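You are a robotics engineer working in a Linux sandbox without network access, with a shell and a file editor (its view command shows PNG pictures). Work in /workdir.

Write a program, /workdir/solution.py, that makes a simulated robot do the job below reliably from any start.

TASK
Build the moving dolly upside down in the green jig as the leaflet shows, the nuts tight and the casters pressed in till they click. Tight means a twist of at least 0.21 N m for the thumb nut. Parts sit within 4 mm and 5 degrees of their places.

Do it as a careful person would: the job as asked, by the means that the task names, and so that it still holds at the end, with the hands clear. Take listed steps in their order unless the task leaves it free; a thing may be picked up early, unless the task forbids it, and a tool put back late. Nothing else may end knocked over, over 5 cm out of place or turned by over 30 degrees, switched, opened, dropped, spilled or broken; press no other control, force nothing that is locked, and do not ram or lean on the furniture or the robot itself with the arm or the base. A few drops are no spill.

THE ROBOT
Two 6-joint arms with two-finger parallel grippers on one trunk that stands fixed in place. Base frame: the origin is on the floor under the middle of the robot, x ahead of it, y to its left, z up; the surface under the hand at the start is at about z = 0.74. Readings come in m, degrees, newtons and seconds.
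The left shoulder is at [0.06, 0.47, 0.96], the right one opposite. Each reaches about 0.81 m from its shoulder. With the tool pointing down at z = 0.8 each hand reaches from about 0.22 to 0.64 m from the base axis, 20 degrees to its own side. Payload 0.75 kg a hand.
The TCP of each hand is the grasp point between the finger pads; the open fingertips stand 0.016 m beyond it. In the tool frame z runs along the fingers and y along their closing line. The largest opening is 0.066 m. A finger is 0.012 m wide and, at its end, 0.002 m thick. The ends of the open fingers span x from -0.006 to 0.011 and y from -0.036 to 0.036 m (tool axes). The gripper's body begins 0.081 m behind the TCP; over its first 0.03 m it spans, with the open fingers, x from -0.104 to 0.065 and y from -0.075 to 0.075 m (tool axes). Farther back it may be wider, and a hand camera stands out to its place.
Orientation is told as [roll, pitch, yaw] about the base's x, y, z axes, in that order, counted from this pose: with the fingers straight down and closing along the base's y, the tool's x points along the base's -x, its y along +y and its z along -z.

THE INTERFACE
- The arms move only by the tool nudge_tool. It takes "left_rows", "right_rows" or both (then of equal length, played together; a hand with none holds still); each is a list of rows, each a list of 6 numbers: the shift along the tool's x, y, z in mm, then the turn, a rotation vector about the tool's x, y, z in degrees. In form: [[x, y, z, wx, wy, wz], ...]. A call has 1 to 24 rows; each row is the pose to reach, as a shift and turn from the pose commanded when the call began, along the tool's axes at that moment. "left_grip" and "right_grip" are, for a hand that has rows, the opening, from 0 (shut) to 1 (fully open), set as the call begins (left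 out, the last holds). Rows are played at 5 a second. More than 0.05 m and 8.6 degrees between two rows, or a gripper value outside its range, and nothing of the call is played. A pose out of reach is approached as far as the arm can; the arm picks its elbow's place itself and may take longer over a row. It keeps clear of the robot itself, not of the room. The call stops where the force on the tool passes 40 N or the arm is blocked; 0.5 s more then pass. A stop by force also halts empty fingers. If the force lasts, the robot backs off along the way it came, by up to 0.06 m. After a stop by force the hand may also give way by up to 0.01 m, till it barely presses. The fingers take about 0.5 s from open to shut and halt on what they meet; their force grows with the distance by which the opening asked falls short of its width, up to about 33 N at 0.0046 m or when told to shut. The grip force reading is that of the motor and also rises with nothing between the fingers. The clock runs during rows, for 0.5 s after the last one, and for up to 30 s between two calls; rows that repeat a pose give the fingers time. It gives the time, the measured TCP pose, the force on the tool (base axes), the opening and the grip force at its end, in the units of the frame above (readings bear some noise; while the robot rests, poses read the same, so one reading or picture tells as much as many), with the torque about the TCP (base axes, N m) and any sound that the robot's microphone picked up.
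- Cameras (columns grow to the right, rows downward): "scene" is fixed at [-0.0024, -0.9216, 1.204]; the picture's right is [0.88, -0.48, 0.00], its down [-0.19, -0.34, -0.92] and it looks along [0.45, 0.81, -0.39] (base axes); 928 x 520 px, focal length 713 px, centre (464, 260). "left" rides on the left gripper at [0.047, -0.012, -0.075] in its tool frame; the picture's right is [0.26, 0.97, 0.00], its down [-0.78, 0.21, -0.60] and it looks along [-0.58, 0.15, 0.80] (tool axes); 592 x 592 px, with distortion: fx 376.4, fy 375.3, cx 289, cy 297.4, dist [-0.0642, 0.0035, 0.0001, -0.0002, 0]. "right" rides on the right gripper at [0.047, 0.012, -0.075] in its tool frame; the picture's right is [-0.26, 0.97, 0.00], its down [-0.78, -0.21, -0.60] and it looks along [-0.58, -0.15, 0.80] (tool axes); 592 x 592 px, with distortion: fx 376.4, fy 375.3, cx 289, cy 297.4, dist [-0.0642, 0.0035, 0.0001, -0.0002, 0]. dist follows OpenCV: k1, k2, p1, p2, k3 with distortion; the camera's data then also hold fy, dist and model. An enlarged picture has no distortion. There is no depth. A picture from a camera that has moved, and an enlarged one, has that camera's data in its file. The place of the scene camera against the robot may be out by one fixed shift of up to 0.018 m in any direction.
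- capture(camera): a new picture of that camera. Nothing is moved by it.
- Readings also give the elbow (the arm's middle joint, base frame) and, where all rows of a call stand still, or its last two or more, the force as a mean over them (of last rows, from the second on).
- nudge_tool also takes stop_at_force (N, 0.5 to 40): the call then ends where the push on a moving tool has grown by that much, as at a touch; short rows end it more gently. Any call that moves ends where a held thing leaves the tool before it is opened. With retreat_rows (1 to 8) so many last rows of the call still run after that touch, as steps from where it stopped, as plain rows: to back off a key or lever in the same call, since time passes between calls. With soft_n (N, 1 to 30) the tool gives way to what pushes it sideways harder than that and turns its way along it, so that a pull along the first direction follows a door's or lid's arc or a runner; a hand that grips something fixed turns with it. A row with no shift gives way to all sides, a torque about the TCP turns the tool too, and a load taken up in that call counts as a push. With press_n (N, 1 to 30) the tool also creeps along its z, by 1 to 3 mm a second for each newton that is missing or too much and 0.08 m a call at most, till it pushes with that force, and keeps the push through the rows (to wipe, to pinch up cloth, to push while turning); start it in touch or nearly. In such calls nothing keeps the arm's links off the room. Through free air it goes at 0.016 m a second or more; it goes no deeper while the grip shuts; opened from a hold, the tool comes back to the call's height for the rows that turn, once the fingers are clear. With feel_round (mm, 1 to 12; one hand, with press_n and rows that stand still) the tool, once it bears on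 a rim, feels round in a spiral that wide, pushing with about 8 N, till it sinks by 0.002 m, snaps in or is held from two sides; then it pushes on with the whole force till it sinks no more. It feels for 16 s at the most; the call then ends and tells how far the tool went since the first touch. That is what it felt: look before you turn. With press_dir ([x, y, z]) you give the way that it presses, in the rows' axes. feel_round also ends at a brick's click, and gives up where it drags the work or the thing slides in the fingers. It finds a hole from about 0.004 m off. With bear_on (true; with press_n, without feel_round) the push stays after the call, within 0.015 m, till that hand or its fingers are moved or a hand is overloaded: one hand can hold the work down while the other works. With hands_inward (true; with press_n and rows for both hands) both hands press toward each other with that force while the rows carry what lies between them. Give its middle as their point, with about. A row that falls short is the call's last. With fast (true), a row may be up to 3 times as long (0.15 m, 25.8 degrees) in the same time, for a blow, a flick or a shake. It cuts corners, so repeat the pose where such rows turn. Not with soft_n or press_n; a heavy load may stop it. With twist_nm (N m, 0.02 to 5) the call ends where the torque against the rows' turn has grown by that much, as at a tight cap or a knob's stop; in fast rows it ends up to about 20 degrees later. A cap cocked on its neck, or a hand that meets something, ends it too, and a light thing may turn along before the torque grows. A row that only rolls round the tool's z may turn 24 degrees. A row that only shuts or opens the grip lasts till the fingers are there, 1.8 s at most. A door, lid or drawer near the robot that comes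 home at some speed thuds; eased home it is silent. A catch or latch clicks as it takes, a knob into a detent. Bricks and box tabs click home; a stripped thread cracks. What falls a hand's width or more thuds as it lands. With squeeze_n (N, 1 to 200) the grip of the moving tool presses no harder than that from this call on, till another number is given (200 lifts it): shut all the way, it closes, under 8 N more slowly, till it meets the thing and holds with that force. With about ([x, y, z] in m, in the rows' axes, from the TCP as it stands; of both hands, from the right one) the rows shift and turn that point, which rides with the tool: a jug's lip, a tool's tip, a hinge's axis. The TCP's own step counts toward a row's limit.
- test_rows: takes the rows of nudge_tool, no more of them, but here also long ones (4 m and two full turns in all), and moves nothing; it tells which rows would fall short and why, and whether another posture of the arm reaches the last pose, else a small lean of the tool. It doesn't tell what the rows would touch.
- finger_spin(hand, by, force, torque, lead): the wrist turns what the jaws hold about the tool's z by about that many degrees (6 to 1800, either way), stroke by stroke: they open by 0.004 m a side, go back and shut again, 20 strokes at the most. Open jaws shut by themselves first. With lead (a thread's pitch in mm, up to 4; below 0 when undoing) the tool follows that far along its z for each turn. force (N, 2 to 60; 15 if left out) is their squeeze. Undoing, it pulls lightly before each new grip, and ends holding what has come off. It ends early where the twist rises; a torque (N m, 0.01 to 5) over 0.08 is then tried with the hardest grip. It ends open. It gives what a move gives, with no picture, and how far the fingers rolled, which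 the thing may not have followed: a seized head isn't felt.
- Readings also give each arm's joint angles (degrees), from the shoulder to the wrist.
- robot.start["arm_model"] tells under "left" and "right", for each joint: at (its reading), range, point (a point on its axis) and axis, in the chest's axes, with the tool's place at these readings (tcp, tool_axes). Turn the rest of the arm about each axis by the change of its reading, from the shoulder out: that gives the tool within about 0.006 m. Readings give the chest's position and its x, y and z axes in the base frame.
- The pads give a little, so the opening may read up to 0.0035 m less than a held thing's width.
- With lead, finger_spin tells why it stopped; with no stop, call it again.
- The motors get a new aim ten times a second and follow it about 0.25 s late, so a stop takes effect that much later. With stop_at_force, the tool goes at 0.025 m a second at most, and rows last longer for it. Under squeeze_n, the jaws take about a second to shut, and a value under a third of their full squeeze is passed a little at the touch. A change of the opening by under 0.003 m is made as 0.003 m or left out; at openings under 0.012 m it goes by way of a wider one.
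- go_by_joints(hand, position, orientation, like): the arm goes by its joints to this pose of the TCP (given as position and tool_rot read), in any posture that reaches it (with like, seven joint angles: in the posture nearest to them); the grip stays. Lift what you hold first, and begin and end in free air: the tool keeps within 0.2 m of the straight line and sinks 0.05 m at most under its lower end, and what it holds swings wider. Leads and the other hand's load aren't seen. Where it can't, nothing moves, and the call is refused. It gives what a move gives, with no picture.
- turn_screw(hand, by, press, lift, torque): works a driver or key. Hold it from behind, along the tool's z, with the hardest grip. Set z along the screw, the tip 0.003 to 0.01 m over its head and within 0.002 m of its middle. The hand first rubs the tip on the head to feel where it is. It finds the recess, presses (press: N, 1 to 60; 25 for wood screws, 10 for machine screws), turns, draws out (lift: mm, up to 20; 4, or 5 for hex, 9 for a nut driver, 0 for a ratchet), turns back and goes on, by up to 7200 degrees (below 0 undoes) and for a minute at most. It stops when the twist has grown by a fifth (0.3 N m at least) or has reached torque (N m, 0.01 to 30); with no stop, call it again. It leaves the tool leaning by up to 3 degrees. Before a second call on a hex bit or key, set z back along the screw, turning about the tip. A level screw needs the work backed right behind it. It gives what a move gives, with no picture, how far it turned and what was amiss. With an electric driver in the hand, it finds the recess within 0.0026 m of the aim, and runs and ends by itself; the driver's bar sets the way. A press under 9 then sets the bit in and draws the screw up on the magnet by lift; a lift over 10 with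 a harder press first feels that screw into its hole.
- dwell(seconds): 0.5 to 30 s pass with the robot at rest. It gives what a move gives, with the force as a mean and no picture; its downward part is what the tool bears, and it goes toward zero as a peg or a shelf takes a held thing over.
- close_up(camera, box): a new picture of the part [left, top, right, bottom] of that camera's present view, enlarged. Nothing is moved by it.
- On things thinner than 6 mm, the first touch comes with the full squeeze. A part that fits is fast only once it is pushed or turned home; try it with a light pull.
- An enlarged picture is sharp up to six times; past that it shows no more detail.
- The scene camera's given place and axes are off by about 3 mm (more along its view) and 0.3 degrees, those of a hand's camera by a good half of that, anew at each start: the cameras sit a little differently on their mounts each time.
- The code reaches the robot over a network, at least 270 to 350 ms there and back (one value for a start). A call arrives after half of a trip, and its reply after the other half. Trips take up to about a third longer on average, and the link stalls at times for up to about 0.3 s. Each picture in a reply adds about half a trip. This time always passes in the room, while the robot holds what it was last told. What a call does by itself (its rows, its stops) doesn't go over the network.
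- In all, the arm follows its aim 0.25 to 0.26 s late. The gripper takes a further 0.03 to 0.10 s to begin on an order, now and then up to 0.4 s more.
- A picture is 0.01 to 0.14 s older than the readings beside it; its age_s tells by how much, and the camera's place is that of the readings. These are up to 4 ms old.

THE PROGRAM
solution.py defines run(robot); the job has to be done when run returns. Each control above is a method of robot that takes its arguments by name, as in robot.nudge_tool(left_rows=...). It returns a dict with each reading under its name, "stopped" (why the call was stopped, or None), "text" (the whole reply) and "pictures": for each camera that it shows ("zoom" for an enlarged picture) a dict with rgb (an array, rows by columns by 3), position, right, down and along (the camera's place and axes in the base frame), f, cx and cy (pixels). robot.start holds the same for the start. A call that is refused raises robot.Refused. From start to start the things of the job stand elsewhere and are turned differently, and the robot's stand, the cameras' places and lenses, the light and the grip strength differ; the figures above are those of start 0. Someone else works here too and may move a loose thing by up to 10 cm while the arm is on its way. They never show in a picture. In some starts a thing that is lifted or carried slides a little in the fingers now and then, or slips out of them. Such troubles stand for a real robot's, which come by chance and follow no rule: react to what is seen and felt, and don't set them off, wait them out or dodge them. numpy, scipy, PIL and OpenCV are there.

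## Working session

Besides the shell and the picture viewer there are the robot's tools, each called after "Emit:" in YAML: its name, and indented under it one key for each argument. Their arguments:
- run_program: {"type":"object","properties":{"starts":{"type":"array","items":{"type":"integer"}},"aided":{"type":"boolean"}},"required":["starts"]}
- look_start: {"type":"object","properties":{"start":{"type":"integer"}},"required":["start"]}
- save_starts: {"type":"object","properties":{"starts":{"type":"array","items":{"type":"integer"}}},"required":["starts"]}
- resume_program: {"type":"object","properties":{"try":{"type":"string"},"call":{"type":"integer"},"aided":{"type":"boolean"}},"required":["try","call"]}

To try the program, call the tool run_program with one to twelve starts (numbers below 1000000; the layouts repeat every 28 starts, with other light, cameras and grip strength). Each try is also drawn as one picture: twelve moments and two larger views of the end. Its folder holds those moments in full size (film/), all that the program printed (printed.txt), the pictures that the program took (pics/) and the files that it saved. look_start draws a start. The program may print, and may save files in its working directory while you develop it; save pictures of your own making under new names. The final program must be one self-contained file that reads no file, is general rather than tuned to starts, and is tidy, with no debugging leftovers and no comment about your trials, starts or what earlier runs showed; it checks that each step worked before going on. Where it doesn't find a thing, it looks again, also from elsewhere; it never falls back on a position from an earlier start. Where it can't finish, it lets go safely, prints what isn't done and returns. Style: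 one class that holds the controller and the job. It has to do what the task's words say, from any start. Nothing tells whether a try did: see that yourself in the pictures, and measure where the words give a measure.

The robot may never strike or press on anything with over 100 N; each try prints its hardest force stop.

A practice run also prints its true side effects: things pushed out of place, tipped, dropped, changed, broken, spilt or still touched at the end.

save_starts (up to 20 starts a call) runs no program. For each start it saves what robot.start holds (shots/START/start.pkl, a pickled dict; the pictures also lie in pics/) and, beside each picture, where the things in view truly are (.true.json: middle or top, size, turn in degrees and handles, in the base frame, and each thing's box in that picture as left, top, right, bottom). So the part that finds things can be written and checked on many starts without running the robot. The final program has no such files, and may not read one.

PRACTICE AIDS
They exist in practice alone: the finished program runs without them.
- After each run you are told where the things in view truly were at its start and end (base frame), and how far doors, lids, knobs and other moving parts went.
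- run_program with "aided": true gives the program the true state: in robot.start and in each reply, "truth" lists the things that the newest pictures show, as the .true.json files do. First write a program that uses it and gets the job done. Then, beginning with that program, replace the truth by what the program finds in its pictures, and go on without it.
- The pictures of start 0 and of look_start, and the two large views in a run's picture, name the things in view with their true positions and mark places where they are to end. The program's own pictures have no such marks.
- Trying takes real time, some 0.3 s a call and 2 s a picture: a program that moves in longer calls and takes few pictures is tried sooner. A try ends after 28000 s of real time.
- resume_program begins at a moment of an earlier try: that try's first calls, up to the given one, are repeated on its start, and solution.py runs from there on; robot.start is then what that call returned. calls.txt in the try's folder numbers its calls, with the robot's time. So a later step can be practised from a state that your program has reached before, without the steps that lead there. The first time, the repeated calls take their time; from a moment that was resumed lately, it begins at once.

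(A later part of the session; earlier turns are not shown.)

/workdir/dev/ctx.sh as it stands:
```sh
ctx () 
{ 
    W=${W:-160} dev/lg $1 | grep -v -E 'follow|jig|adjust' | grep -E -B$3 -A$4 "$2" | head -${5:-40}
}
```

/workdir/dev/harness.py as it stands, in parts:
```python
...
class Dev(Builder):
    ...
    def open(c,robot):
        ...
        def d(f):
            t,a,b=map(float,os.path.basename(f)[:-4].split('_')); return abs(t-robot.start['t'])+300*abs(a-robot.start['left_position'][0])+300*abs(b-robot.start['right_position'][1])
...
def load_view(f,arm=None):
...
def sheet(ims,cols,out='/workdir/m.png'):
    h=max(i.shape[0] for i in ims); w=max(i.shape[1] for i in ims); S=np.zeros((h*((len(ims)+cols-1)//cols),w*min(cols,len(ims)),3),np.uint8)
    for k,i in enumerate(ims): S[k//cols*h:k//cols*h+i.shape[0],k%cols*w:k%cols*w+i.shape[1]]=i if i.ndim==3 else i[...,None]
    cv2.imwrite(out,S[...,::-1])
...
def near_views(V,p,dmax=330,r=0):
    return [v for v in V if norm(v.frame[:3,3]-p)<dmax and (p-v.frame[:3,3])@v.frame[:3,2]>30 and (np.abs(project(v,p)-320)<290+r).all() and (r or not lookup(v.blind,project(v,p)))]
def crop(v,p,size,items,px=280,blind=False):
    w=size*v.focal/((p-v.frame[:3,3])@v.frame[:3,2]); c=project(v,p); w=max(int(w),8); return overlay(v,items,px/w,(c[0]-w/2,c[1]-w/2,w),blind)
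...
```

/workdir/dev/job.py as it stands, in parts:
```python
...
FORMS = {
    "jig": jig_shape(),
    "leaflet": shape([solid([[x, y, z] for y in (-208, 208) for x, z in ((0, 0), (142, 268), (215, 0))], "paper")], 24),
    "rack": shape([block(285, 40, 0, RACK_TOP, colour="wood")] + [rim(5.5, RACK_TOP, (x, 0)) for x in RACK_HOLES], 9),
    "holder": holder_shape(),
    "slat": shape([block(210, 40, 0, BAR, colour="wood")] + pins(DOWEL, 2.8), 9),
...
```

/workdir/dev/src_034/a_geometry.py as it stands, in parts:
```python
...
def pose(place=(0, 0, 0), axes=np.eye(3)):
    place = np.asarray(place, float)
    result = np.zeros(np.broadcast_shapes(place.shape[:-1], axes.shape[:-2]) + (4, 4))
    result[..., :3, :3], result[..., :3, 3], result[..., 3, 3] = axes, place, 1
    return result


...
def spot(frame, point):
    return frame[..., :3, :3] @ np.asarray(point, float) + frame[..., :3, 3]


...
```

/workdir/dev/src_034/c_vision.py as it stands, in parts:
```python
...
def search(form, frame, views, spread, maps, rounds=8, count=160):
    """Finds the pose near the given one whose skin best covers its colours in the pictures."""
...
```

```bash
cd /workdir; W=130 dev/lg 034_start14 'locate|near|TROUBLE|fetch|washer <|clear|DONE|holder' | awk '$1>=300 || /holder/' | head -40; ls ck | sort -n | tr '\n' ' ' | cut -c1-3000
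```

```text
64 134s holder <5.2 -415.4 0.4 | -0.1 -0.2 0.1> 0.39
304 630s clear caster <-68.1 -363.0 14.3 | -81.1 -9.1 -143.4>
304 630s fetch caster right <2.6 -15.4 13.1 | 173.4 37.8 -94.1> 35.00 <42.9 -319.8 27.1 | 0.0 0.0 0.0>
323 667s near caster 0.63 <117.8 -320.6 20.6 | -0.3 -0.1 -54.3>
323 667s fetch washer right <-2.8 -4.9 12.8 | -180.0 30.0 -120.0> 26.00 <78.0 100.1 58.0 | 0.0 0.0 0.0>
347 712s DONE washer
347 712s fetch washer right <1.2 0.3 13.3 | 180.0 10.0 15.0> 26.00 <-77.3 100.0 58.0 | 0.0 0.0 0.0>
368 754s DONE washer
374 766s near washer 0.09 <-213.3 -263.2 11.8 | -16.4 16.6 -6.1>
374 766s locate washer 0.15 <-204.6 -212.5 25.8 | 18.7 4.6 2.9>
374 766s locate washer 0.15 <-204.6 -212.5 25.8 | 18.7 4.6 2.9>
380 783s near washer 0.08 <-213.3 -263.7 10.9 | -16.4 17.5 -6.4>
380 783s fetch washer right <1.0 0.3 13.0 | -180.0 0.0 -165.0> 26.00 <78.3 -99.4 58.0 | 0.0 0.0 0.0>
403 822s DONE washer
428 867s locate washer 0.21 <-129.9 -479.1 18.7 | -18.4 18.0 -2.9>
428 867s locate washer 0.41 <279.9 -385.8 37.9 | 0.8 4.0 -0.0>
454 916s locate washer 0.41 <279.9 -385.8 37.9 | 0.8 4.0 -0.0>
454 916s locate washer 0.41 <279.9 -385.8 37.9 | 0.8 4.0 -0.0>
131.4_0.36_-0.50.pkl 131.8_0.36_-0.50.pkl 132.1_0.35_-0.50.pkl 132.1_0.35_-0.51.pkl 133.8_0.36_-0.50.pkl 134.9_0.36_-0.50.pkl 135.0_0.36_-0.50.pkl 135.6_0.36_-0.50.pkl 136.1_0.36_-0.50.pkl 136.3_0.36_-0.50.pkl 136.9_0.36_-0.51.pkl 137.0_0.36_-0.50.pkl 137.4_0.36_-0.50.pkl 137.9_0.36_-0.51.pkl 138.2_0.36_-0.51.pkl 138.3_0.36_-0.50.pkl 138.5_0.36_-0.50.pkl 144.5_0.25_-0.50.pkl 147.1_0.25_-0.50.pkl 147.2_0.25_-0.50.pkl 148.6_0.25_-0.50.pkl 176.6_0.25_-0.17.pkl 177.8_0.25_-0.18.pkl 178.9_0.25_-0.50.pkl 179.8_0.25_-0.18.pkl 184.5_0.25_-0.17.pkl 201.5_0.37_-0.50.pkl 220.5_0.25_-0.07.pkl 222.9_0.25_-0.09.pkl 253.9_0.38_-0.50.pkl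 255.9_0.25_-0.07.pkl 259.6_0.37_-0.50.pkl 270.9_0.36_-0.51.pkl 284.1_0.37_-0.50.pkl 294.5_0.44_-0.50.pkl 299.8_0.25_-0.25.pkl 306.1_0.44_-0.50.pkl 344.2_0.25_-0.24.pkl 347.4_0.25_-0.24.pkl 348.4_0.25_-0.25.pkl 353.6_0.45_-0.50.pkl 366.3_0.25_-0.09.pkl 370.7_0.25_-0.24.pkl 378.8_0.25_-0.08.pkl 392.1_0.25_-0.24.pkl 395.7_0.25_-0.24.pkl 404.4_0.37_-0.50.pkl 410.4_0.25_-0.50.pkl 417.0_0.25_-0.34.pkl 429.5_0.36_-0.50.pkl 431.9_0.25_-0.24.pkl 435.5_0.25_-0.50.pkl 447.5_0.25_-0.18.pkl 453.4_0.25_-0.25.pkl 457.8_0.37_-0.50.pkl 460.5_0.25_-0.45.pkl 478.6_0.25_-0.18.pkl 482.0_0.37_-0.50.pkl 501.4_0.25_-0.24.pkl 505.3_0.25_-0.24.pkl 507.8_0.37_-0.50.pkl 512.9_0.37_-0.51.pkl 526.7_0.25_0.01.pkl 535.3_0.25_-0.24.pkl 543.7_0.37_-0.50.pkl 558.7_0.25_-0.24.pkl 564.5_0.25_-0.24.pkl 564.5_0.37_-0.50.pkl 587.1_0.25_-0.24.pkl 592.4_0.25_0.01.pkl 605.7_0.25_-0.24.pkl 609.9_0.25_-0.18.pkl 614.6_0.25_-0.18.pkl 621.2_0.25_-0.18.pkl 626.1_0.25_-0.17.pkl 630.7_0.25_-0.25.pkl 655.1_0.25_-0.18.pkl 670.7_0.25_-0.18.pkl 685.3_0.37_-0.50.pkl 687.5_0.25_-0.17.pkl 701.2_0.25_-0.17.pkl 719.2_0.25_-0.18.pkl 737.9_0.25_-0.24.pkl 739.5_0.25_-0.24.pkl 751.7_0.25_-0.18.pkl 752.0_0.25_-0.18.pkl 790.5_0.25_-0.18.pkl 795.8_0.25_-0.18.pkl 867.3_0.37_-0.50.pkl 875.3_0.25_-0.18.pkl 902.0_0.25_-0.18.pkl 1009.9_0.25_-0.24.pkl 1127.0_0.25_0.00.pkl 1225.3_0.25_-0.18.pkl 1253.1_0.25_-0.18.pkl 1283.3_0.25_0.02.pkl 1293.0_0.25_-0.17.pkl 1306.2_0.25_-0.24.pkl 1371.6_0.25_-0.17.pkl 1377.0_0.25_-0.18.pkl 1389.6_0.25_-0.18.pkl 1508.1_0.25_-0.23.pkl 1512.6_0.25_-0.24.pkl 1564.5_0.25_-0.18.pkl 1587.8_0.25_-0.24.pkl 1615.0_0.25_-0.24.pkl 1822.4_0.25_-0.24.pkl 1848.0_0.25_-0.24.pkl 1906.8_0.25_-0.22.pkl 1909.4_0.25_-0.22.pkl 1971.6_0.25_-0.24.pkl 1992.8_0.25_-0.24.pkl 2045.1_0.25_-0.23.pkl 2104.6_0.25_-0.25.pkl 2138.4_0.25_-0.24.pkl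 2140.8_0.25_-0.24.pkl 2508.8_0.25_-0.24.pkl 2602.1_0.25_-0.24.pkl 
```

```bash
cd /workdir; python3 - <<'E'
import sys; sys.path.insert(0,'dev')
from harness import *
import glob
V=[load_view(f) for f in sorted(glob.glob('runs/034_start14/v*.pkl')) if int(f[-8:-4])>=300]
p=np.array([-40,-413,15.])
V=near_views(V,p,400)
print([v.n for v in V])
sheet([crop(v,p,150,[],400) for v in V[:1]+V[-5:]],3)
E
```

```text
[306, 312, 350, 356, 374, 380, 382, 388, 409, 411, 433, 435, 437]
```

View /workdir/m.png

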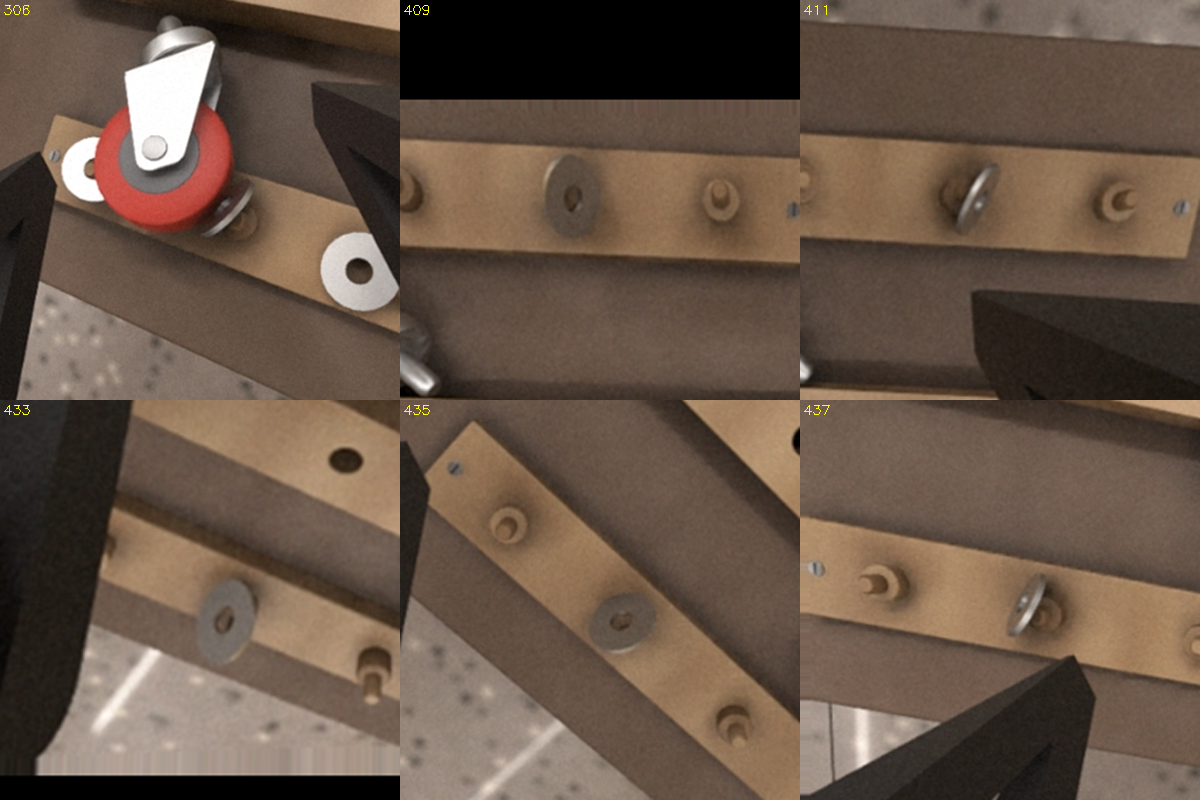

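```bash
cd /workdir; W=150 dev/lg 034_start24 | grep -v -E 'follow|jig|adjust' | awk '$1>=64 && $1<=235' | grep -v -E 'held|locate|plans' | head -120
```

```text
64 135s leaflet <230.6 -58.6 0.3 | 0.0 0.0 4.3> 0.71
64 135s board <1.2 213.7 -0.5 | -0.4 -0.1 -0.5> 0.78
64 135s board <113.6 296.0 -0.8 | -0.6 -0.2 175.8> 0.72
64 135s rack <169.9 -21.8 0.8 | -0.1 -0.2 91.5> 0.53
64 135s rail <-31.7 -206.3 -0.7 | -0.0 0.0 -0.4> 0.70
64 135s rail <35.6 441.4 -1.2 | 0.2 0.2 44.2> 0.61
64 135s slat <-69.4 -320.0 -1.5 | -0.1 -0.2 0.2> 0.50
64 135s holder <3.8 -415.9 -0.4 | -0.1 -0.4 0.2> 0.52
64 135s caster <-111.4 -361.8 15.5 | 93.1 -0.3 -112.8> 0.67
64 135s caster <130.9 -361.2 16.3 | 93.8 -2.7 -96.0> 0.65
64 135s nut <140.2 -151.9 7.1 | 0.1 -0.0 13.7> 0.74
64 135s nut <6.6 -374.9 7.1 | 0.1 0.1 -9.8> 0.72
64 135s nut <215.9 -340.1 7.3 | 0.3 0.3 -3.2> 0.71
64 135s nut <150.4 -220.3 7.0 | 0.2 -0.0 -9.2> 0.70
64 135s washer <94.4 -415.4 17.4 | 0.0 0.7 -0.0> 0.78
64 135s washer <-25.8 -415.6 16.6 | 0.1 1.1 -0.0> 0.77
64 135s washer <-85.9 -415.3 16.6 | -0.2 1.3 0.0> 0.77
64 135s washer <34.3 -415.4 16.8 | 0.5 1.1 0.0> 0.74
116 259s MARK survey call 116
116 259s fetch rail right <3.0 0.0 23.0 | 180.0 0.0 180.0> 56.00 <0.0 -100.0 12.0 | 0.0 0.0 0.0>
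119 276s refit rail 0.71 340 <-31.3 -206.5 -0.5 | -0.2 0.0 -0.5> [0.4 -0.2 0.3 | -0.21 0.00 -0.08]
123 283s closed 55.80 24.70 [0.2 -0.7 0.5 | 0.04 -0.21 0.12]
125 286s bring 0.02 <0.0 -100.0 12.0 | 0.0 0.0 0.0>
127 289s offset 0.69 109 [-0.3 -0.1 -0.0 | -0.02 0.02 -0.01]
131 295s over [0.2 -0.6 3.9 | -0.05 0.17 -0.01]
131 295s tap [0. 0. 0.] [ 0.15 -0.58] 3.50 -0.60
133 297s over [1.8 0.6 0.2 | -0.10 -0.16 -0.13]
136 301s refit rail 0.71 337 <1.7 -100.2 12.2 | 0.2 -0.1 -0.1> [0.1 -0.1 0.0 | 0.33 0.04 0.05]
136 301s offset 0.64 178 [0.5 -0.4 -0.2 | -0.02 0.03 -0.03]
136 301s laid rail [1.2 0.2 0.4 | 0.23 -0.12 -0.07]
136 301s DONE rail
136 301s clear caster <-111.4 -361.8 15.5 | 93.1 -0.3 -112.8>
136 301s fetch caster right <-3.2 9.8 -17.3 | 0.0 -72.0 108.0> 9.20 <71.6 -224.5 16.5 | 93.5 0.0 -15.0>
138 308s refit caster 0.58 319 <-111.5 -362.4 16.2 | 93.2 0.4 -113.1> [-0.1 -0.6 0.6 | 0.53 -0.33 -0.31]
142 315s closed 8.80 24.70 [-0.4 -0.4 -0.0 | -0.15 -0.15 -0.02]
144 318s bring 0.05 <64.4 -285.1 16.5 | 93.5 0.0 165.0>
151 332s refit caster 0.15 338 <65.1 -284.0 18.5 | 96.3 -0.8 165.0> [0.7 1.1 2.0 | -2.47 1.45 -0.02]
151 332s near caster 0.59 <65.9 -276.3 16.7 | 93.4 0.3 169.3>
151 332s fetch caster right <2.1 17.8 9.6 | 172.7 -44.8 -84.8> 35.00 <172.7 -134.3 27.4 | 0.0 0.0 0.0>
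153 337s refit caster 0.64 289 <65.9 -275.5 17.2 | 93.3 -0.1 169.3> [0.0 0.8 0.5 | 0.19 0.36 -0.00]
157 345s closed 34.00 25.20 [0.6 0.3 1.6 | -0.03 -0.23 -0.27]
159 347s bring 1.76 <168.9 15.6 27.9 | 0.0 0.0 165.0>
161 354s offset 0.36 251 [-0.5 -0.5 0.3 | 0.00 0.06 -0.04]
165 361s over [2.5 1.0 11.0 | 0.23 -0.74 -0.12]
165 361s tap [0. 0. 0.] [-2.29 -1.68] -3.02 0.00
169 367s over [0.7 0.7 11.0 | 0.63 -0.47 -0.22]
169 367s tap [ 0.08  0.03 -0.  ] [-0.54 -1.06] -3.04 0.00
173 374s over [0.8 -0.6 11.0 | 0.63 -0.41 -0.16]
173 374s tap [0.43 0.68 0.  ] [-0.99  0.2 ] -3.04 0.00
177 381s over [-1.2 0.3 10.8 | 0.67 -0.15 0.04]
177 381s tap [ 0.86  0.65 -0.  ] [ 1.29 -0.15] -2.77 0.00
181 388s over [-0.7 -1.1 10.8 | 0.60 -0.02 0.10]
181 388s tap [0.32 1.65 0.  ] [0.47 1.1 ] -2.78 0.00
185 395s over [0.2 1.9 10.9 | 0.46 -0.67 -0.13]
185 395s tap [ 0.76 -1.82  0.  ] [ 0.15 -2.1 ] -2.91 0.00
189 402s over [-0.1 -1.5 11.0 | 1.51 -0.23 0.21]
189 402s tap [-0.91  1.98  0.  ] [-0.19  1.05] -3.05 0.00
193 408s over [-3.2 -0.1 10.9 | 0.13 -0.22 -0.10]
193 408s tap [ 2.78  0.91 -0.  ] [3.04 0.86] -2.89 0.00
197 415s over [1.9 -1.2 10.9 | 0.39 -0.71 -0.36]
197 415s tap [-1.59  1.34  0.  ] [-2.27  0.49] -2.88 0.00
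201 422s over [-0.1 -3.9 10.6 | 0.27 -0.35 0.34]
201 422s tap [-0.87  3.36 -0.  ] [-0.98  3.68] -2.62 0.00
205 429s over [-0.6 2.5 10.9 | 0.16 -0.64 -0.33]
205 429s tap [ 1.64 -1.76  0.  ] [ 1.05 -2.36] -2.94 0.00
209 436s over [-2.8 -1.7 10.7 | 0.37 0.06 0.17]
209 436s tap [1.44 2.65 0.  ] [2.3  2.32] -2.70 0.00
213 443s over [1.2 3.2 11.2 | 0.11 -0.84 -0.33]
213 443s tap [ 0.12 -3.8   0.  ] [-0.51 -3.44] -3.23 0.00
217 449s over [-2.8 1.0 10.9 | 0.62 0.08 0.16]
217 449s tap [ 2.57 -0.49 -0.  ] [ 3.07 -0.41] -2.86 0.00
221 456s over [0.9 -1.8 11.0 | 0.23 -0.81 -0.35]
221 456s tap [-0.53  2.17 -0.  ] [-1.56  1.43] -3.04 0.00
225 463s over [3.3 0.8 11.1 | 0.57 -0.31 0.06]
225 463s tap [-3.41 -0.92  0.  ] [-3.05 -1.76] -3.12 0.00
225 463s TROUBLE the caster does not go in
227 467s bring 0.07 <30.1 -272.5 16.5 | 93.5 0.0 165.0>
234 485s refit caster 0.64 276 <29.3 -273.2 16.7 | 93.3 0.0 164.7> [-0.7 -0.7 0.2 | 0.17 -0.08 -0.29]
234 485s near caster 0.64 <29.3 -273.2 16.7 | 93.3 0.0 164.7>
```

View /workdir/runs/034_start24/film.png

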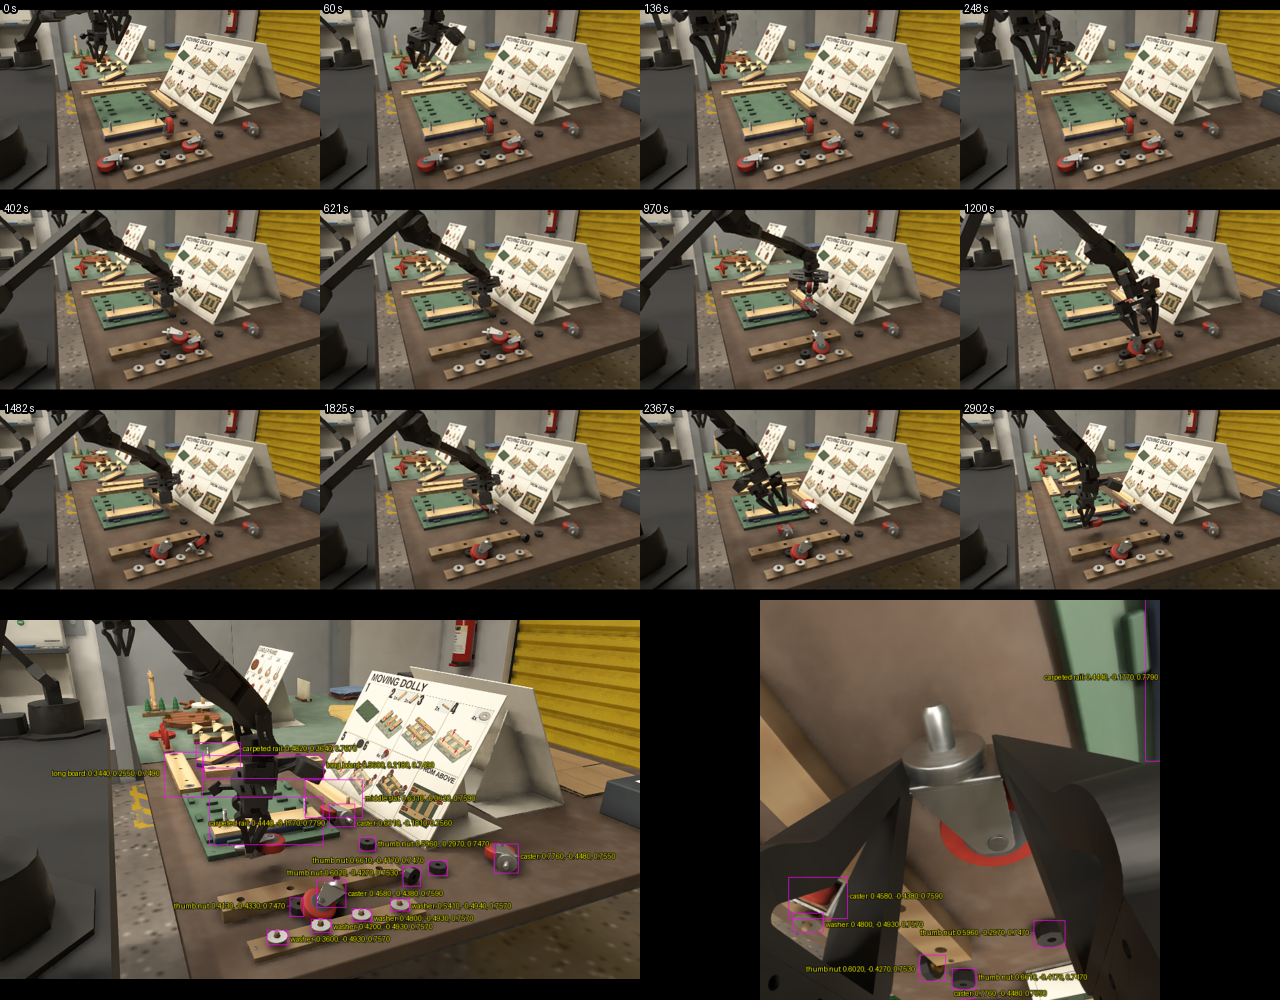

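```bash
cd /workdir; for d in runs/032_* runs/034_*; do echo -n "$(basename $d | cut -c10-): "; grep -E '^ *[0-9]+ +[0-9.]+ c[0-9]+ (board|rack|rail|slat|holder|caster|nut|washer) <' $d/log.txt | awk '{k=substr($4,1,2); if (k=="ra") k=substr($4,1,3); if (k!=p) printf " %s", k; p=k; printf " %s", substr($NF,3)}'; echo; done; cat dev/det2.py; ls runs | grep -E '^011' | tr '\n' ' '
```

```text
0:  bo 78 74 rac 70 rai 71 64 sl 69 ho 55 ca 71 67 65 62 nu 73 73 72 72 wa 79 78 77 74
1:  bo 81 74 rac 74 rai 68 53 sl 71 ho 52 ca 67 67 63 61 nu 72 71 71 69 wa 76 75 65 64
10:  bo 78 77 rac 74 rai 74 63 sl 71 ho 43 ca 72 69 68 68 nu 75 74 73 71 wa 80 78 25
11:  bo 78 68 rac 73 rai 72 59 sl 71 ho 38 ca 70 69 51 40 nu 76 74 74 69 wa 78 77 76 76
2:  bo 77 73 rac 70 rai 72 68 sl 75 ho 54 ca 70 68 67 64 nu 73 72 71 70 wa 79 79 78 76
3:  bo 73 73 rac 74 rai 69 53 sl 68 ho 55 ca 74 69 65 64 nu 75 74 73 50 wa 79 78 77 77
5:  bo 79 76 rac 76 rai 72 59 sl 70 ho 59 ca 73 65 65 64 nu 76 75 74 73 wa 79 79 78 77
6:  bo 75 72 rac 70 rai 69 62 sl 70 ho 46 ca 71 67 64 29 nu 75 74 72 72 wa 77 76 76 76
7:  bo 76 62 rac 74 rai 64 57 sl 70 ho 44 ca 61 60 57 51 nu 63 63 63 62 wa 78 77 76
8:  bo 79 74 rac 71 rai 65 64 sl 69 ho 52 ca 65 64 60 58 nu 68 68 67 66 wa 77 76 75 72
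14:  bo 81 75 rac 69 rai 67 67 sl 67 ho 39 ca 70 69 69 68 nu 73 72 72 70 wa 79 76 28
15:  bo 76 74 rac 74 rai 70 67 sl 68 ho 45 ca 69 67 66 29 nu 74 72 70 60 wa 75 74 72 70
16:  bo 77 75 rac 62 rai 68 59 sl 69 ho 52 ca 71 70 66 30 nu 76 74 74 72 wa 78 77 76 73
17:  bo 71 71 rac 67 rai 67 57 sl 65 ho 52 ca 65 65 65 63 nu 71 69 69 65 wa 78 77 75 74
18:  bo 82 78 rac 74 rai 68 63 sl 71 ho 46 ca 69 69 65 61 nu 71 70 70 70 wa 78 78 77 76
19:  bo 77 72 rac 75 rai 66 65 sl 71 ho 55 ca 66 60 59 51 nu 70 69 69 66 wa 79 79 77 75
20:  bo 79 77 rac 56 rai 64 64 sl 65 ho 45 ca 70 69 66 nu 71 70 69 68 wa 79 78 78 77
21:  bo 80 74 rac 67 rai 64 57 sl 68 ho 51 ca 65 62 60 57 nu 67 66 65 63 wa 78 78 77 77
22:  bo 80 76 rac 75 rai 68 65 sl 68 ho 56 ca 72 71 70 57 nu 75 74 72 72 wa 80 79 79 76
23:  bo 79 72 rac 77 rai 70 66 sl 74 ho 56 ca 72 70 69 67 nu 79 74 73 72 wa 79 79 79 76
24:  bo 78 72 rac 53 rai 70 61 sl 50 ho 52 ca 67 65 nu 74 72 71 70 wa 78 77 77 74
25:  bo 80 76 rac 73 rai 67 66 sl 69 ho 53 ca 69 68 67 31 nu 74 74 73 72 wa 79 78 78 78
import sys; sys.path.insert(0,'/workdir/dev')
from harness import *
NAMES={'board':'long board','rail':'carpeted rail','slat':'middle slat','nut':'thumb nut'}
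MID={'board':[0,0,9],'rail':[0,0,27],'slat':[0,0,19],'caster':[3.5,0,16]}
for run in sys.argv[1:]:
    n=int(run.split('start')[1]); V=run_views(run)[:(99 if run[:3]=="011" else 28)]
    if n==0: V=V[:15]+V[27:]
    t0=time.process_time(); T=truth(n)
    things=[SimpleNamespace(kind='jig',form=JIG,frame=np.eye(4),score=1)]
    f=find_leaflet(V); things.append(SimpleNamespace(kind='leaflet',form=FORMS['leaflet'],frame=f.frame,score=1)); print(run,'leaflet',fmt(f.frame),fmt(f.quality))
    for v in V: v.backdrop=silhouette(v,[carry(f.frame,FORMS["leaflet"].corners)],0)
    area=table_top(V); area=cv2.dilate(np.uint8(area),np.ones((7,7),np.uint8))>0; area&=relief(things[1:])[::3,::3,0]<=0
    for kind,count in (('board',2),('rack',1),('rail',2),('slat',1),('holder',1),('caster',4),('nut',4),('washer',4)):
        F=sightings(kind,V,area,(0,),things,count); out=[]
        for k,f in enumerate(F):
            if f.score<=0: continue
            p=spot(f.frame,MID.get(kind,[0,0,0])); d=min([norm(p-t.p) for t in T if t.name==NAMES.get(kind,kind)]+[99])
            out.append('%s%.2f:%s'%('| '*(k==count),f.score,'%.0f'%d if d<20 else '@%d,%d'%tuple(p[:2])))
            if k<count and f.score>.25: things.append(SimpleNamespace(kind=kind,form=FORMS[kind],frame=f.frame,score=f.score))
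        print(' ',kind,*out[:count+1],end='\n' if kind in('holder','washer') else ';')
    print('  cpu %.1f'%(time.process_time()-t0)); pickle.dump([(t.kind,t.frame) for t in things],open(f'runs/{run}/things.pkl','wb'))
011_start0 011_start1 011_start10 011_start11 011_start12 011_start2 011_start3 011_start4 011_start5 011_start6 011_start8 011_start9 
```

```bash
cd /workdir; . dev/ctx.sh; echo ==17; W=140 dev/lg 034_start17 | grep -v -E 'follow|jig|adjust' | awk '$1>=64 && $1<=200' | grep -v -E 'held|locate|over|refit' | head -75; echo == 16; W=140 ctx 034_start16 'TROUBLE the nut is not' 14 3; echo == 14;  W=140 ctx 034_start14 'TROUBLE the rail does' 12 10
```

```text
==17
64 131s leaflet <228.5 -40.8 0.1 | 0.2 0.2 1.9> 0.75
64 131s board <37.9 207.6 -0.8 | -0.3 -0.1 175.9> 0.71
64 131s board <25.9 310.7 -0.8 | 0.7 0.1 2.2> 0.71
64 131s rack <4.4 -320.2 -0.1 | -0.4 -0.1 0.0> 0.67
64 131s rail <-62.7 -221.2 -0.2 | -0.1 -0.1 -0.2> 0.67
64 131s rail <102.6 392.4 -1.3 | 0.0 0.2 -1.1> 0.57
64 131s slat <166.2 -17.4 -0.6 | -0.2 -0.1 90.2> 0.65
64 131s holder <3.9 -415.3 0.0 | -0.3 -0.2 0.1> 0.52
64 131s caster <228.3 -303.5 16.3 | 93.1 -0.9 -34.7> 0.65
64 131s caster <93.6 -224.1 16.1 | 88.8 7.1 49.0> 0.65
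64 131s caster <60.6 -249.7 17.4 | -86.6 -21.0 12.7> 0.65
64 131s caster <-166.9 -312.9 16.0 | 92.8 0.6 -44.2> 0.63
64 131s nut <-144.0 -157.2 7.0 | 0.4 -0.0 17.6> 0.71
64 131s nut <171.7 -422.4 7.3 | -0.4 0.1 4.4> 0.69
64 131s nut <26.1 -379.6 7.5 | -0.1 -0.1 -18.6> 0.69
64 131s nut <171.9 -216.0 7.3 | 0.3 -0.4 15.2> 0.65
64 131s washer <-69.4 -414.9 13.0 | 3.3 21.7 1.3> 0.78
64 131s washer <93.9 -415.1 17.6 | 0.4 -2.3 -0.1> 0.77
64 131s washer <34.1 -414.9 17.2 | -0.5 -1.9 0.1> 0.75
64 131s washer <-25.8 -415.0 17.0 | 0.6 -0.8 -0.0> 0.74
64 131s MARK survey call 64
64 131s clear caster <60.6 -249.7 17.4 | -86.6 -21.0 12.7>
64 131s plans inf inf False 0
64 131s plans inf inf True 0
64 131s plans 2.48 2.48 True 1
64 131s plans inf inf True 1
64 131s plans inf inf True 1
64 131s clear rail <-62.7 -221.2 -0.2 | -0.1 -0.1 -0.2>
64 131s TROUBLE the rail cannot be cleared away
64 131s clear caster <93.6 -224.1 16.1 | 88.8 7.1 49.0>
64 131s plans inf inf False 0
64 131s plans inf inf True 0
64 131s plans inf inf True 1
64 131s plans inf inf True 1
64 131s clear nut <171.9 -216.0 7.3 | 0.3 -0.4 15.2>
64 131s plans 1.56 1.56 False 0
64 131s fetch nut right <-0.8 -0.6 13.0 | 180.0 0.0 36.0> 27.70 <-113.4 -365.4 13.8 | 90.0 0.0 -90.0>
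71 179s closed 27.60 32.80 [-0.3 0.8 -0.6 | 0.20 0.07 0.03]
73 181s bring 0.45 <133.6 -365.7 7.3 | 0.0 0.0 24.0>
80 195s near nut 0.71 <134.1 -366.2 7.3 | -0.3 0.3 -10.9>
80 195s TROUBLE the caster was hemmed in
89 221s near caster 0.68 <93.4 -223.3 16.8 | 89.4 7.3 49.2>
89 221s near rail 0.43 <-64.5 -221.5 0.8 | -0.5 -1.8 0.3>
89 221s near caster 0.62 <60.5 -250.0 18.4 | -86.5 -20.8 12.8>
89 221s plans inf 9.98 False 0
89 221s fetch caster right <15.8 12.0 43.5 | 90.0 90.0 0.0> 50.00 <175.1 -179.5 16.5 | 93.5 0.0 -30.0>
95 237s closed 48.30 33.10 [-0.1 -0.6 -0.4 | -0.13 -0.04 -0.05]
97 239s bring 0.12 <175.1 -179.5 16.5 | 93.5 0.0 -30.0>
103 254s near caster 0.24 <176.6 -180.5 15.8 | 92.1 -1.9 -33.0>
110 275s near caster 0.26 <176.1 -180.7 15.8 | 93.0 -3.5 -32.2>
110 275s near slat 0.56 <165.9 -7.4 -2.4 | -1.8 1.5 89.9>
110 275s plans inf 9.82 False 0
110 275s fetch caster right <1.4 13.5 5.9 | 160.6 -74.1 -71.3> 35.00 <170.1 -150.5 16.5 | 93.5 0.0 -30.0>
116 292s closed 33.90 32.60 [0.0 0.1 -0.4 | 0.02 0.02 0.23]
118 294s bring 0.06 <170.1 -150.5 16.5 | 93.5 0.0 -30.0>
125 309s near caster 0.65 <171.1 -150.5 16.8 | 93.2 0.0 -30.1>
125 309s plans 2.76 2.76 False 0
125 309s fetch caster right <2.1 17.8 9.6 | 172.7 -44.8 -84.8> 35.00 <-108.2 -320.2 26.7 | 0.0 0.0 0.0>
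131 323s closed 33.60 32.80 [-2.3 -0.2 -0.5 | 0.15 0.17 0.60]
133 326s bring 1.62 <-33.2 -320.1 26.8 | 0.0 0.0 -105.0>
136 336s offset 0.75 92 [0.0 0.5 0.1 | 0.00 -0.02 0.01]
140 343s tap [0. 0. 0.] [-0.07  0.44] 3.66 0.00
144 352s near caster 0.59 <-33.4 -319.4 20.3 | -0.2 -0.2 -104.8>
144 352s TROUBLE the caster was hemmed in
152 373s near caster 0.67 <66.2 -245.1 17.2 | -92.8 -0.2 19.0>
152 373s near rail 0.65 <-62.9 -221.4 0.5 | 0.1 0.2 -0.1>
152 373s plans inf 10.33 False 0
152 373s fetch caster right <-3.8 -11.5 -11.6 | 0.0 72.0 72.0> 9.20 <179.4 -281.4 16.5 | -93.5 0.0 30.0>
159 394s closed 8.80 32.50 [0.3 -0.1 0.7 | 0.19 -0.22 -0.04]
161 397s bring 0.03 <179.4 -281.4 16.5 | -93.5 0.0 30.0>
168 410s near caster 0.58 <180.7 -280.3 16.1 | -92.5 -0.1 30.2>
168 410s plans 3.33 3.33 False 0
168 410s fetch caster right <2.1 -17.8 9.6 | -172.7 -44.8 84.8> 35.00 <-108.2 -320.2 26.7 | 0.0 0.0 0.0>
175 430s closed 33.30 32.30 [-1.1 0.2 -1.2 | -0.10 -0.23 -0.05]
177 432s bring 2.07 <41.8 -320.1 27.0 | 0.0 0.0 135.0>
== 16
350 751s fetch nut left <-4.6 3.3 12.8 | 180.0 30.0 144.0> 27.70 <78.7 100.3 68.6 | 0.0 0.0 0.0>
355 766s refit nut 0.70 131 <-152.5 -82.9 7.5 | -0.1 -0.2 -11.4> [2.3 -0.4 0.2 | -0.10 -0.14 0.23]
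359 773s closed 26.10 29.90 [-0.5 0.6 0.7 | -0.24 0.39 0.24]
361 776s held nut 26.10 0.75 159 <-154.3 -81.2 31.9 | 1.1 -0.3 -10.0> [-0.2 0.0 1.7 | 0.97 -0.86 1.22]
361 776s bring 0.03 <78.7 100.3 68.6 | 0.0 0.0 0.0>
364 784s held nut 25.90 0.79 158 <78.3 100.2 96.8 | 0.4 1.6 2.1> [-0.3 0.1 -1.4 | 0.39 1.77 1.89]
364 784s offset 0.61 429 [-0.3 -0.2 0.5 | -0.06 -0.02 0.22]
368 791s held nut 25.90 0.78 185 <79.3 99.5 69.9 | 2.8 3.4 1.1> [0.4 -0.2 -3.5 | 2.86 3.58 0.67]
368 791s over [0.9 -0.7 0.8 | 2.85 3.44 0.75]
368 791s tap [0. 0. 0.] [ 0.48 -0.3 ] 4.40 0.00
370 795s sweep left <1.5 0.0 12.5 | 180.0 -30.0 180.0> [-340. -468.]
372 799s refit nut 0.25 244 <80.0 98.1 70.8 | 0.0 0.1 8.1> [1.3 -2.2 2.2 | 0.01 0.12 8.15]
372 799s offset 0.18 329 [0.2 -1.2 -0.0 | -0.04 -0.03 0.15]
372 799s NUT [79.96 98.15 70.77] in tool <8.8 -5.2 27.1 | 172.6 -29.0 -166.4>
372 799s TROUBLE the nut is not on its stud
383 829s near nut 0.47 <79.4 99.7 69.6 | 0.1 -0.2 1.9>
383 829s locate nut 0.47 <79.4 99.7 69.6 | 0.1 -0.2 1.9>
383 829s locate nut 0.47 <79.4 99.7 69.6 | 0.1 -0.2 1.9>
== 14
125 276s tap [0. 0. 0.] [-1.29  0.57] -0.37 -3.89
129 282s held rail 55.40 0.65 392 <-0.6 97.4 19.9 | 0.5 0.1 -179.9> [-0.1 -0.0 -0.0 | -0.03 0.01 -0.00]
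129 282s over [-0.6 -1.7 8.3 | -0.47 -0.13 0.15]
129 282s tap [0.78 0.2  0.05] [0.63 1.75] -0.79 -0.47
133 289s held rail 55.40 0.68 390 <-0.5 100.3 15.0 | -0.0 -1.0 -180.0> [-0.2 -0.0 -0.0 | -0.17 0.97 0.02]
133 289s over [-0.5 1.2 3.3 | 0.02 0.94 0.08]
133 289s tap [ 0.71 -0.19  0.06] [ 0.52 -1.16] 2.71 3.29
135 291s held rail 55.40 0.65 392 <-0.1 99.2 12.1 | 0.1 -0.0 -179.7> [0.2 0.1 0.1 | 0.13 0.08 -0.03]
135 291s over [0.4 -1.1 0.5 | -0.14 -0.04 0.26]
138 296s refit rail 0.68 359 <-0.3 98.5 10.9 | 2.0 -0.0 -179.7> [-0.2 -0.7 -1.2 | -1.83 0.03 0.06]
138 296s offset 0.55 415 [0.1 -0.5 -0.4 | 0.00 0.05 -0.04]
138 296s laid rail [-0.4 -1.0 -0.7 | -1.99 -0.01 0.38]
138 296s TROUBLE the rail does not lie in its place
149 324s near rail 0.71 <0.9 99.7 12.3 | -0.2 -0.2 -179.6>
149 324s plans 0.40 0.40 False 0
149 324s fetch rail left <8.3 0.0 21.0 | 180.0 -20.0 180.0> 56.00 <0.0 100.0 12.0 | 0.0 0.0 0.0>
153 338s refit rail 0.67 349 <0.2 99.0 11.6 | 1.0 -0.1 -179.8> [-0.8 -0.7 -0.7 | -1.15 -0.12 -0.18]
157 345s closed 55.40 26.60 [-1.8 0.3 -0.1 | -0.01 -0.19 -0.03]
159 348s held rail 55.40 0.66 396 <-3.7 102.4 30.3 | 0.1 -0.3 -179.9> [-0.6 -0.5 -0.2 | 0.04 -0.32 -0.05]
159 348s bring 0.00 <0.0 100.0 12.0 | 0.0 0.0 180.0>
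161 350s held rail 55.40 0.65 394 <-0.6 101.8 39.4 | -1.0 -0.5 179.7> [0.6 0.1 0.2 | 0.45 0.13 -0.07]
161 350s offset 0.60 231 [-0.1 -0.7 -0.5 | -0.02 0.04 -0.11]
165 356s held rail 55.40 0.61 396 <1.6 98.4 17.2 | 0.4 1.4 -179.9> [-0.0 -0.0 -0.0 | -0.09 -1.30 0.19]
```

```bash
cd /workdir; . dev/ctx.sh; F='follow|jig|adjust'; echo ==17; W=140 dev/lg 034_start17 | grep -v -E "$F" | awk '$1>=175 && $1<=200' | head -24; echo == 22; W=150 ctx 034_start22 'TROUBLE the right arm' 7 5 40; echo == 25;  W=150 ctx 034_start25 'TROUBLE the right arm' 7 5; echo == 20;  W=150 ctx 034_start20 'TROUBLE the right arm' 6 12
```

```text
==17
175 430s closed 33.30 32.30 [-1.1 0.2 -1.2 | -0.10 -0.23 -0.05]
177 432s held caster 33.30 0.54 393 <178.1 -279.8 37.3 | -93.3 -0.7 30.7> [0.7 -0.0 -0.4 | 0.65 -1.70 0.82]
177 432s bring 2.07 <41.8 -320.1 27.0 | 0.0 0.0 135.0>
180 441s held caster 32.50 0.32 381 <39.0 -321.0 55.5 | -2.4 -3.3 136.1> [-0.9 -0.6 -2.8 | 3.98 0.27 1.11]
180 441s offset 0.70 210 [0.0 -0.3 0.1 | 0.10 -0.00 0.00]
180 441s TROUBLE the caster does not go in
182 446s held caster 32.50 0.28 370 <38.3 -322.1 96.7 | -2.0 -2.9 136.6> [-0.8 -0.8 -2.9 | 3.36 -0.27 1.78]
182 446s bring 0.12 <127.9 -246.9 16.5 | -93.5 0.0 30.0>
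185 458s held caster 32.50 0.25 387 <129.3 -250.8 47.6 | -94.0 4.1 30.8> [1.6 -3.6 -1.2 | -2.52 3.41 1.14]
189 467s refit caster 0.27 247 <127.6 -248.4 15.4 | -94.1 -0.4 32.1> [-0.3 -1.5 -1.1 | -0.28 -0.60 2.06]
189 467s near caster 0.67 <127.5 -246.1 16.4 | -93.4 0.2 35.3>
196 486s refit caster 0.65 829 <127.3 -245.6 16.9 | -92.9 -0.1 35.3> [-0.2 0.5 0.5 | 0.61 0.04 0.04]
196 486s near caster 0.65 <127.3 -245.6 16.9 | -92.9 -0.1 35.3>
196 486s near rail 0.68 <-63.9 -221.2 2.5 | 0.2 1.3 -0.2>
196 486s plans 3.33 3.33 False 0
196 486s fetch caster right <2.1 -17.8 9.6 | -172.7 -44.8 84.8> 35.00 <-108.2 -320.2 26.7 | 0.0 0.0 0.0>
198 493s refit caster 0.64 247 <127.4 -245.5 16.5 | -93.2 0.2 35.2> [0.1 0.1 -0.4 | -0.51 0.07 -0.14]
== 22
682 1638s plans inf 11.04 False 0
682 1638s fetch caster right <2.0 17.0 8.5 | 171.6 -51.7 -83.4> 35.00 <42.0 -320.0 27.0 | 0.0 0.0 60.0>
685 1650s refit caster 0.63 291 <158.1 -131.3 16.0 | 83.9 9.1 -43.3> [0.1 -0.2 0.4 | -0.17 0.11 -0.13]
689 1658s closed 33.50 33.30 [-0.8 -0.5 -1.3 | -0.19 0.23 -0.26]
691 1660s held caster 33.50 0.62 458 <154.7 -131.5 36.8 | 82.6 8.5 -45.0> [0.7 1.3 0.2 | -0.76 -0.79 -1.21]
691 1660s bring 1.09 <117.0 -320.0 27.1 | 0.0 0.0 60.0>
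692 1664s   >> nudge_tool stopped in row 5 (right hand): the held thing left the tool; the commanded pose is now the measured one
693 1665s TROUBLE the right arm was stopped: stopped in row 5 (right hand): the held thing left the tool; the commanded pose is now the measured one
702 1685s refit caster 0.09 1028 <133.8 -154.2 87.9 | 77.2 2.8 -37.6> [-0.5 2.1 1.8 | 1.82 -0.21 1.21]
702 1685s near caster 0.06 <133.8 -154.2 87.9 | 77.2 2.8 -37.6>
702 1685s locate caster 0.72 <170.3 -117.0 16.7 | 82.8 10.0 -60.7>
702 1685s plans inf 9.73 False 0
702 1685s fetch caster right <2.5 15.1 12.3 | -172.7 44.8 95.2> 35.00 <42.0 -320.0 27.0 | 0.0 0.0 60.0>
--
768 1821s plans inf 8.49 False 0
768 1821s fetch caster right <2.1 17.8 9.6 | 172.7 -44.8 -84.8> 35.00 <-33.0 -320.1 26.8 | 0.0 0.0 -120.0>
770 1830s refit caster 0.65 271 <57.7 -249.1 16.8 | 93.5 0.2 -118.5> [0.6 0.1 0.0 | -0.09 -0.71 0.03]
774 1838s closed 33.50 33.20 [-1.2 0.7 0.0 | 0.10 -0.05 0.33]
776 1841s held caster 32.40 0.29 413 <56.0 -250.9 43.0 | 99.3 -0.9 -119.5> [0.7 -0.9 -0.5 | -3.42 -5.23 -1.03]
776 1841s bring 2.06 <117.0 -320.0 27.1 | 0.0 0.0 60.0>
777 1843s   >> nudge_tool stopped in row 1 (right hand): the held thing left the tool; the commanded pose is now the measured one
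778 1844s TROUBLE the right arm was stopped: stopped in row 1 (right hand): the held thing left the tool; the commanded pose is now the measured one
787 1865s refit caster 0.10 828 <56.5 -249.2 44.9 | 93.9 -3.5 -117.9> [0.8 -0.2 -0.1 | -3.19 0.74 0.25]
787 1865s near caster 0.07 <55.6 -245.8 42.5 | 102.6 10.1 -179.3>
787 1865s locate caster 0.70 <35.0 -250.8 16.5 | 92.9 -0.2 148.1>
787 1865s plans inf 11.53 False 0
787 1865s fetch caster right <1.6 14.0 9.0 | -90.0 84.8 -180.0> 35.00 <160.8 -187.0 16.5 | 93.5 0.0 -30.0>
== 25
867 1949s refit caster 0.70 847 <-130.2 -200.1 15.6 | 92.2 -0.3 89.8> [0.3 -0.7 -0.6 | 0.59 -0.64 0.37]
867 1949s near caster 0.70 <-130.2 -200.1 15.6 | 92.2 -0.3 89.8>
867 1949s plans inf 11.88 False 0
867 1949s fetch caster right <1.6 14.0 9.0 | -90.0 84.8 -180.0> 35.00 <-76.5 -208.1 16.5 | 93.5 0.0 60.0>
869 1955s refit caster 0.67 329 <-130.2 -200.0 15.9 | 92.6 -0.2 89.8> [-0.1 0.2 0.3 | -0.18 0.43 0.03]
873 1963s closed 34.40 33.10 [-0.2 0.1 -0.6 | -0.01 0.21 -0.20]
874 1966s   >> nudge_tool stopped in row 7 (right hand): the held thing left the tool; the commanded pose is now the measured one
875 1967s TROUBLE the right arm was stopped: stopped in row 7 (right hand): the held thing left the tool; the commanded pose is now the measured one
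884 1985s refit caster 0.22 768 <-131.3 -198.2 43.2 | 91.5 6.1 87.3> [-0.4 0.7 -1.1 | -6.31 -1.09 -2.26]
884 1985s near caster 0.31 <-130.9 -196.1 40.3 | 101.8 8.3 81.8>
884 1985s locate caster 0.70 <-127.2 -196.3 15.5 | 92.2 -0.6 82.0>
884 1985s plans inf 13.21 False 0
884 1985s fetch caster right <1.0 14.0 3.0 | 90.0 -84.8 0.0> 35.00 <-39.0 -273.0 16.5 | 93.5 0.0 150.0>
== 20
305 737s fetch washer right <4.0 -4.0 12.8 | 180.0 30.0 -45.0> 26.00 <78.7 100.7 58.0 | 0.0 0.0 0.0>
308 755s refit washer 0.72 198 <94.5 -414.4 17.1 | 0.7 -0.2 0.2> [0.7 0.3 1.2 | 1.32 1.27 0.08]
312 764s closed 24.80 30.80 [0.2 0.3 -0.8 | 0.09 -0.16 -0.03]
314 766s held washer 24.80 0.80 183 <91.9 -413.3 41.9 | -0.6 2.5 0.4> [0.2 -0.9 0.8 | -1.76 2.27 -0.01]
314 766s bring 6.41 <78.7 100.7 58.0 | 0.0 0.0 -90.0>
315 771s   >> nudge_tool stopped in row 7 (right hand): the held thing left the tool; the commanded pose is now the measured one
316 772s TROUBLE the right arm was stopped: stopped in row 7 (right hand): the held thing left the tool; the commanded pose is now the measured one
325 793s near washer 0.00 None
325 793s locate washer 0.14 <97.4 -372.7 17.9 | 40.1 -54.3 -17.3>
325 793s locate washer 0.26 <160.2 -206.0 47.4 | -9.8 3.9 -0.3>
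332 814s near washer 0.00 None
332 814s locate washer 0.26 <160.2 -206.0 47.4 | -9.8 3.9 -0.3>
332 814s locate washer 0.26 <160.2 -206.0 47.4 | -9.8 3.9 -0.3>
357 869s locate washer 0.26 <160.2 -206.0 47.4 | -9.8 3.9 -0.3>
357 869s locate washer 0.26 <160.2 -206.0 47.4 | -9.8 3.9 -0.3>
383 930s locate washer 0.26 <160.2 -206.0 47.4 | -9.8 3.9 -0.3>
383 930s locate washer 0.26 <160.2 -206.0 47.4 | -9.8 3.9 -0.3>
383 930s TROUBLE a washer is not to be found
383 930s plans 10.96 10.96 False 0
```

```bash
cd /workdir; cat dev/ov.py | head -30; python3 - <<'E'
import sys; sys.path.insert(0,'dev')
from harness import *
import re
def pose_of(s):
    v=[float(x) for x in re.findall(r'-?[\d.]+',s)]; return pose(v[:3],Rotation.from_euler('xyz',v[3:6],degrees=True).as_matrix())
ims=[]
for run,n in (('17',177),('17',180),('17',185),('22',691),('22',776),('25',869)):
    v=load_view(f'runs/034_start{run}/v{n:04d}.pkl')
    l=[l for l in open(f'runs/034_start{run}/log.txt') if l.split()[0]==str(n) and 'caster' in l and '<' in l][0]
    T=pose_of(re.search('<(.*?)>',l).group(1)); ims.append(crop(v,spot(T,[8,0,20]),120,[(FORMS['caster'],T)],430))
sheet(ims,3)
E
grep -h -E 'held caster' runs/03[24]_*/log.txt | awk '{w=$6; q=$7; b=(w<15?"stem":w<30?"faces":w<40?"edges":"tread"); n[b]++; if (q<0.42) m[b]++} END {for (b in n) print b,n[b],m[b]}'; grep -h -E 'closed' runs/03[24]_*/log.txt | awk '{w=$5; if (w>30 && w<40) printf "%s ", w}'
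```

```text
"""ov.py RUN n[:x0,y0,w] ... : views with the logged poses of that call (held/refit) and the jig"""
import sys,re; sys.path.insert(0,'/workdir/dev')
from harness import *
def P(s):
    x=list(map(float,s.replace('|','').split())); return pose(x[:3],Rotation.from_euler('xyz',x[3:],degrees=True).as_matrix())
def logged(run,n):
    out=[]
    for l in open(f'/workdir/runs/{run}/log.txt'):
        m=re.match(r' *(\d+) .* (held|refit|near) (\w+) .*?<(.*?)>',l)
        if m and int(m[1])==n: out.append((FORMS[m[3]],P(m[4])))
    return out[-1:]
if __name__=='__main__':
    ims=[]; run=sys.argv[1]; S=int(os.environ.get('S',480))
    for a in sys.argv[2:]:
        if 'start' in a: run=a; continue
        n=int(a.split(':')[0]); c=list(map(int,a.split(':')[1].split(','))) if ':' in a else (0,0,640)
        import glob; n=min((int(f[-8:-4]) for f in glob.glob(f'/workdir/runs/{run}/v*.pkl')),key=lambda k:abs(k-n))
        ims.append(overlay(load_view(f'/workdir/runs/{run}/v{n:04d}.pkl'),logged(run,n)+[(JIG,np.eye(4))]*int(os.environ.get('J',0)),S/c[2],c,blind=False))
    sheet(ims,int(os.environ.get('C',3)))
edges 373 4
faces 489 7
tread 7 4
stem 24 
39.40 34.00 33.10 33.70 39.40 39.30 39.20 39.30 34.20 33.30 33.30 34.20 33.60 33.90 32.70 39.20 33.90 33.90 33.60 33.60 33.90 39.20 33.90 33.60 33.60 33.90 33.60 39.20 39.20 39.20 39.40 33.70 34.40 33.60 39.40 33.50 33.50 33.90 33.60 33.30 33.60 39.50 39.20 33.90 33.60 33.60 39.40 39.40 34.30 34.00 34.20 33.80 34.20 34.00 39.30 33.70 34.20 32.80 33.00 34.20 33.80 39.90 34.30 33.90 33.60 33.60 34.30 33.60 39.60 39.20 33.50 33.50 33.10 33.50 33.80 33.80 33.10 39.40 39.40 34.00 33.70 33.70 33.70 34.30 33.70 34.00 33.70 33.70 33.70 33.70 34.00 33.70 33.70 34.00 34.30 39.80 39.20 34.00 33.70 33.70 33.50 34.40 
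```

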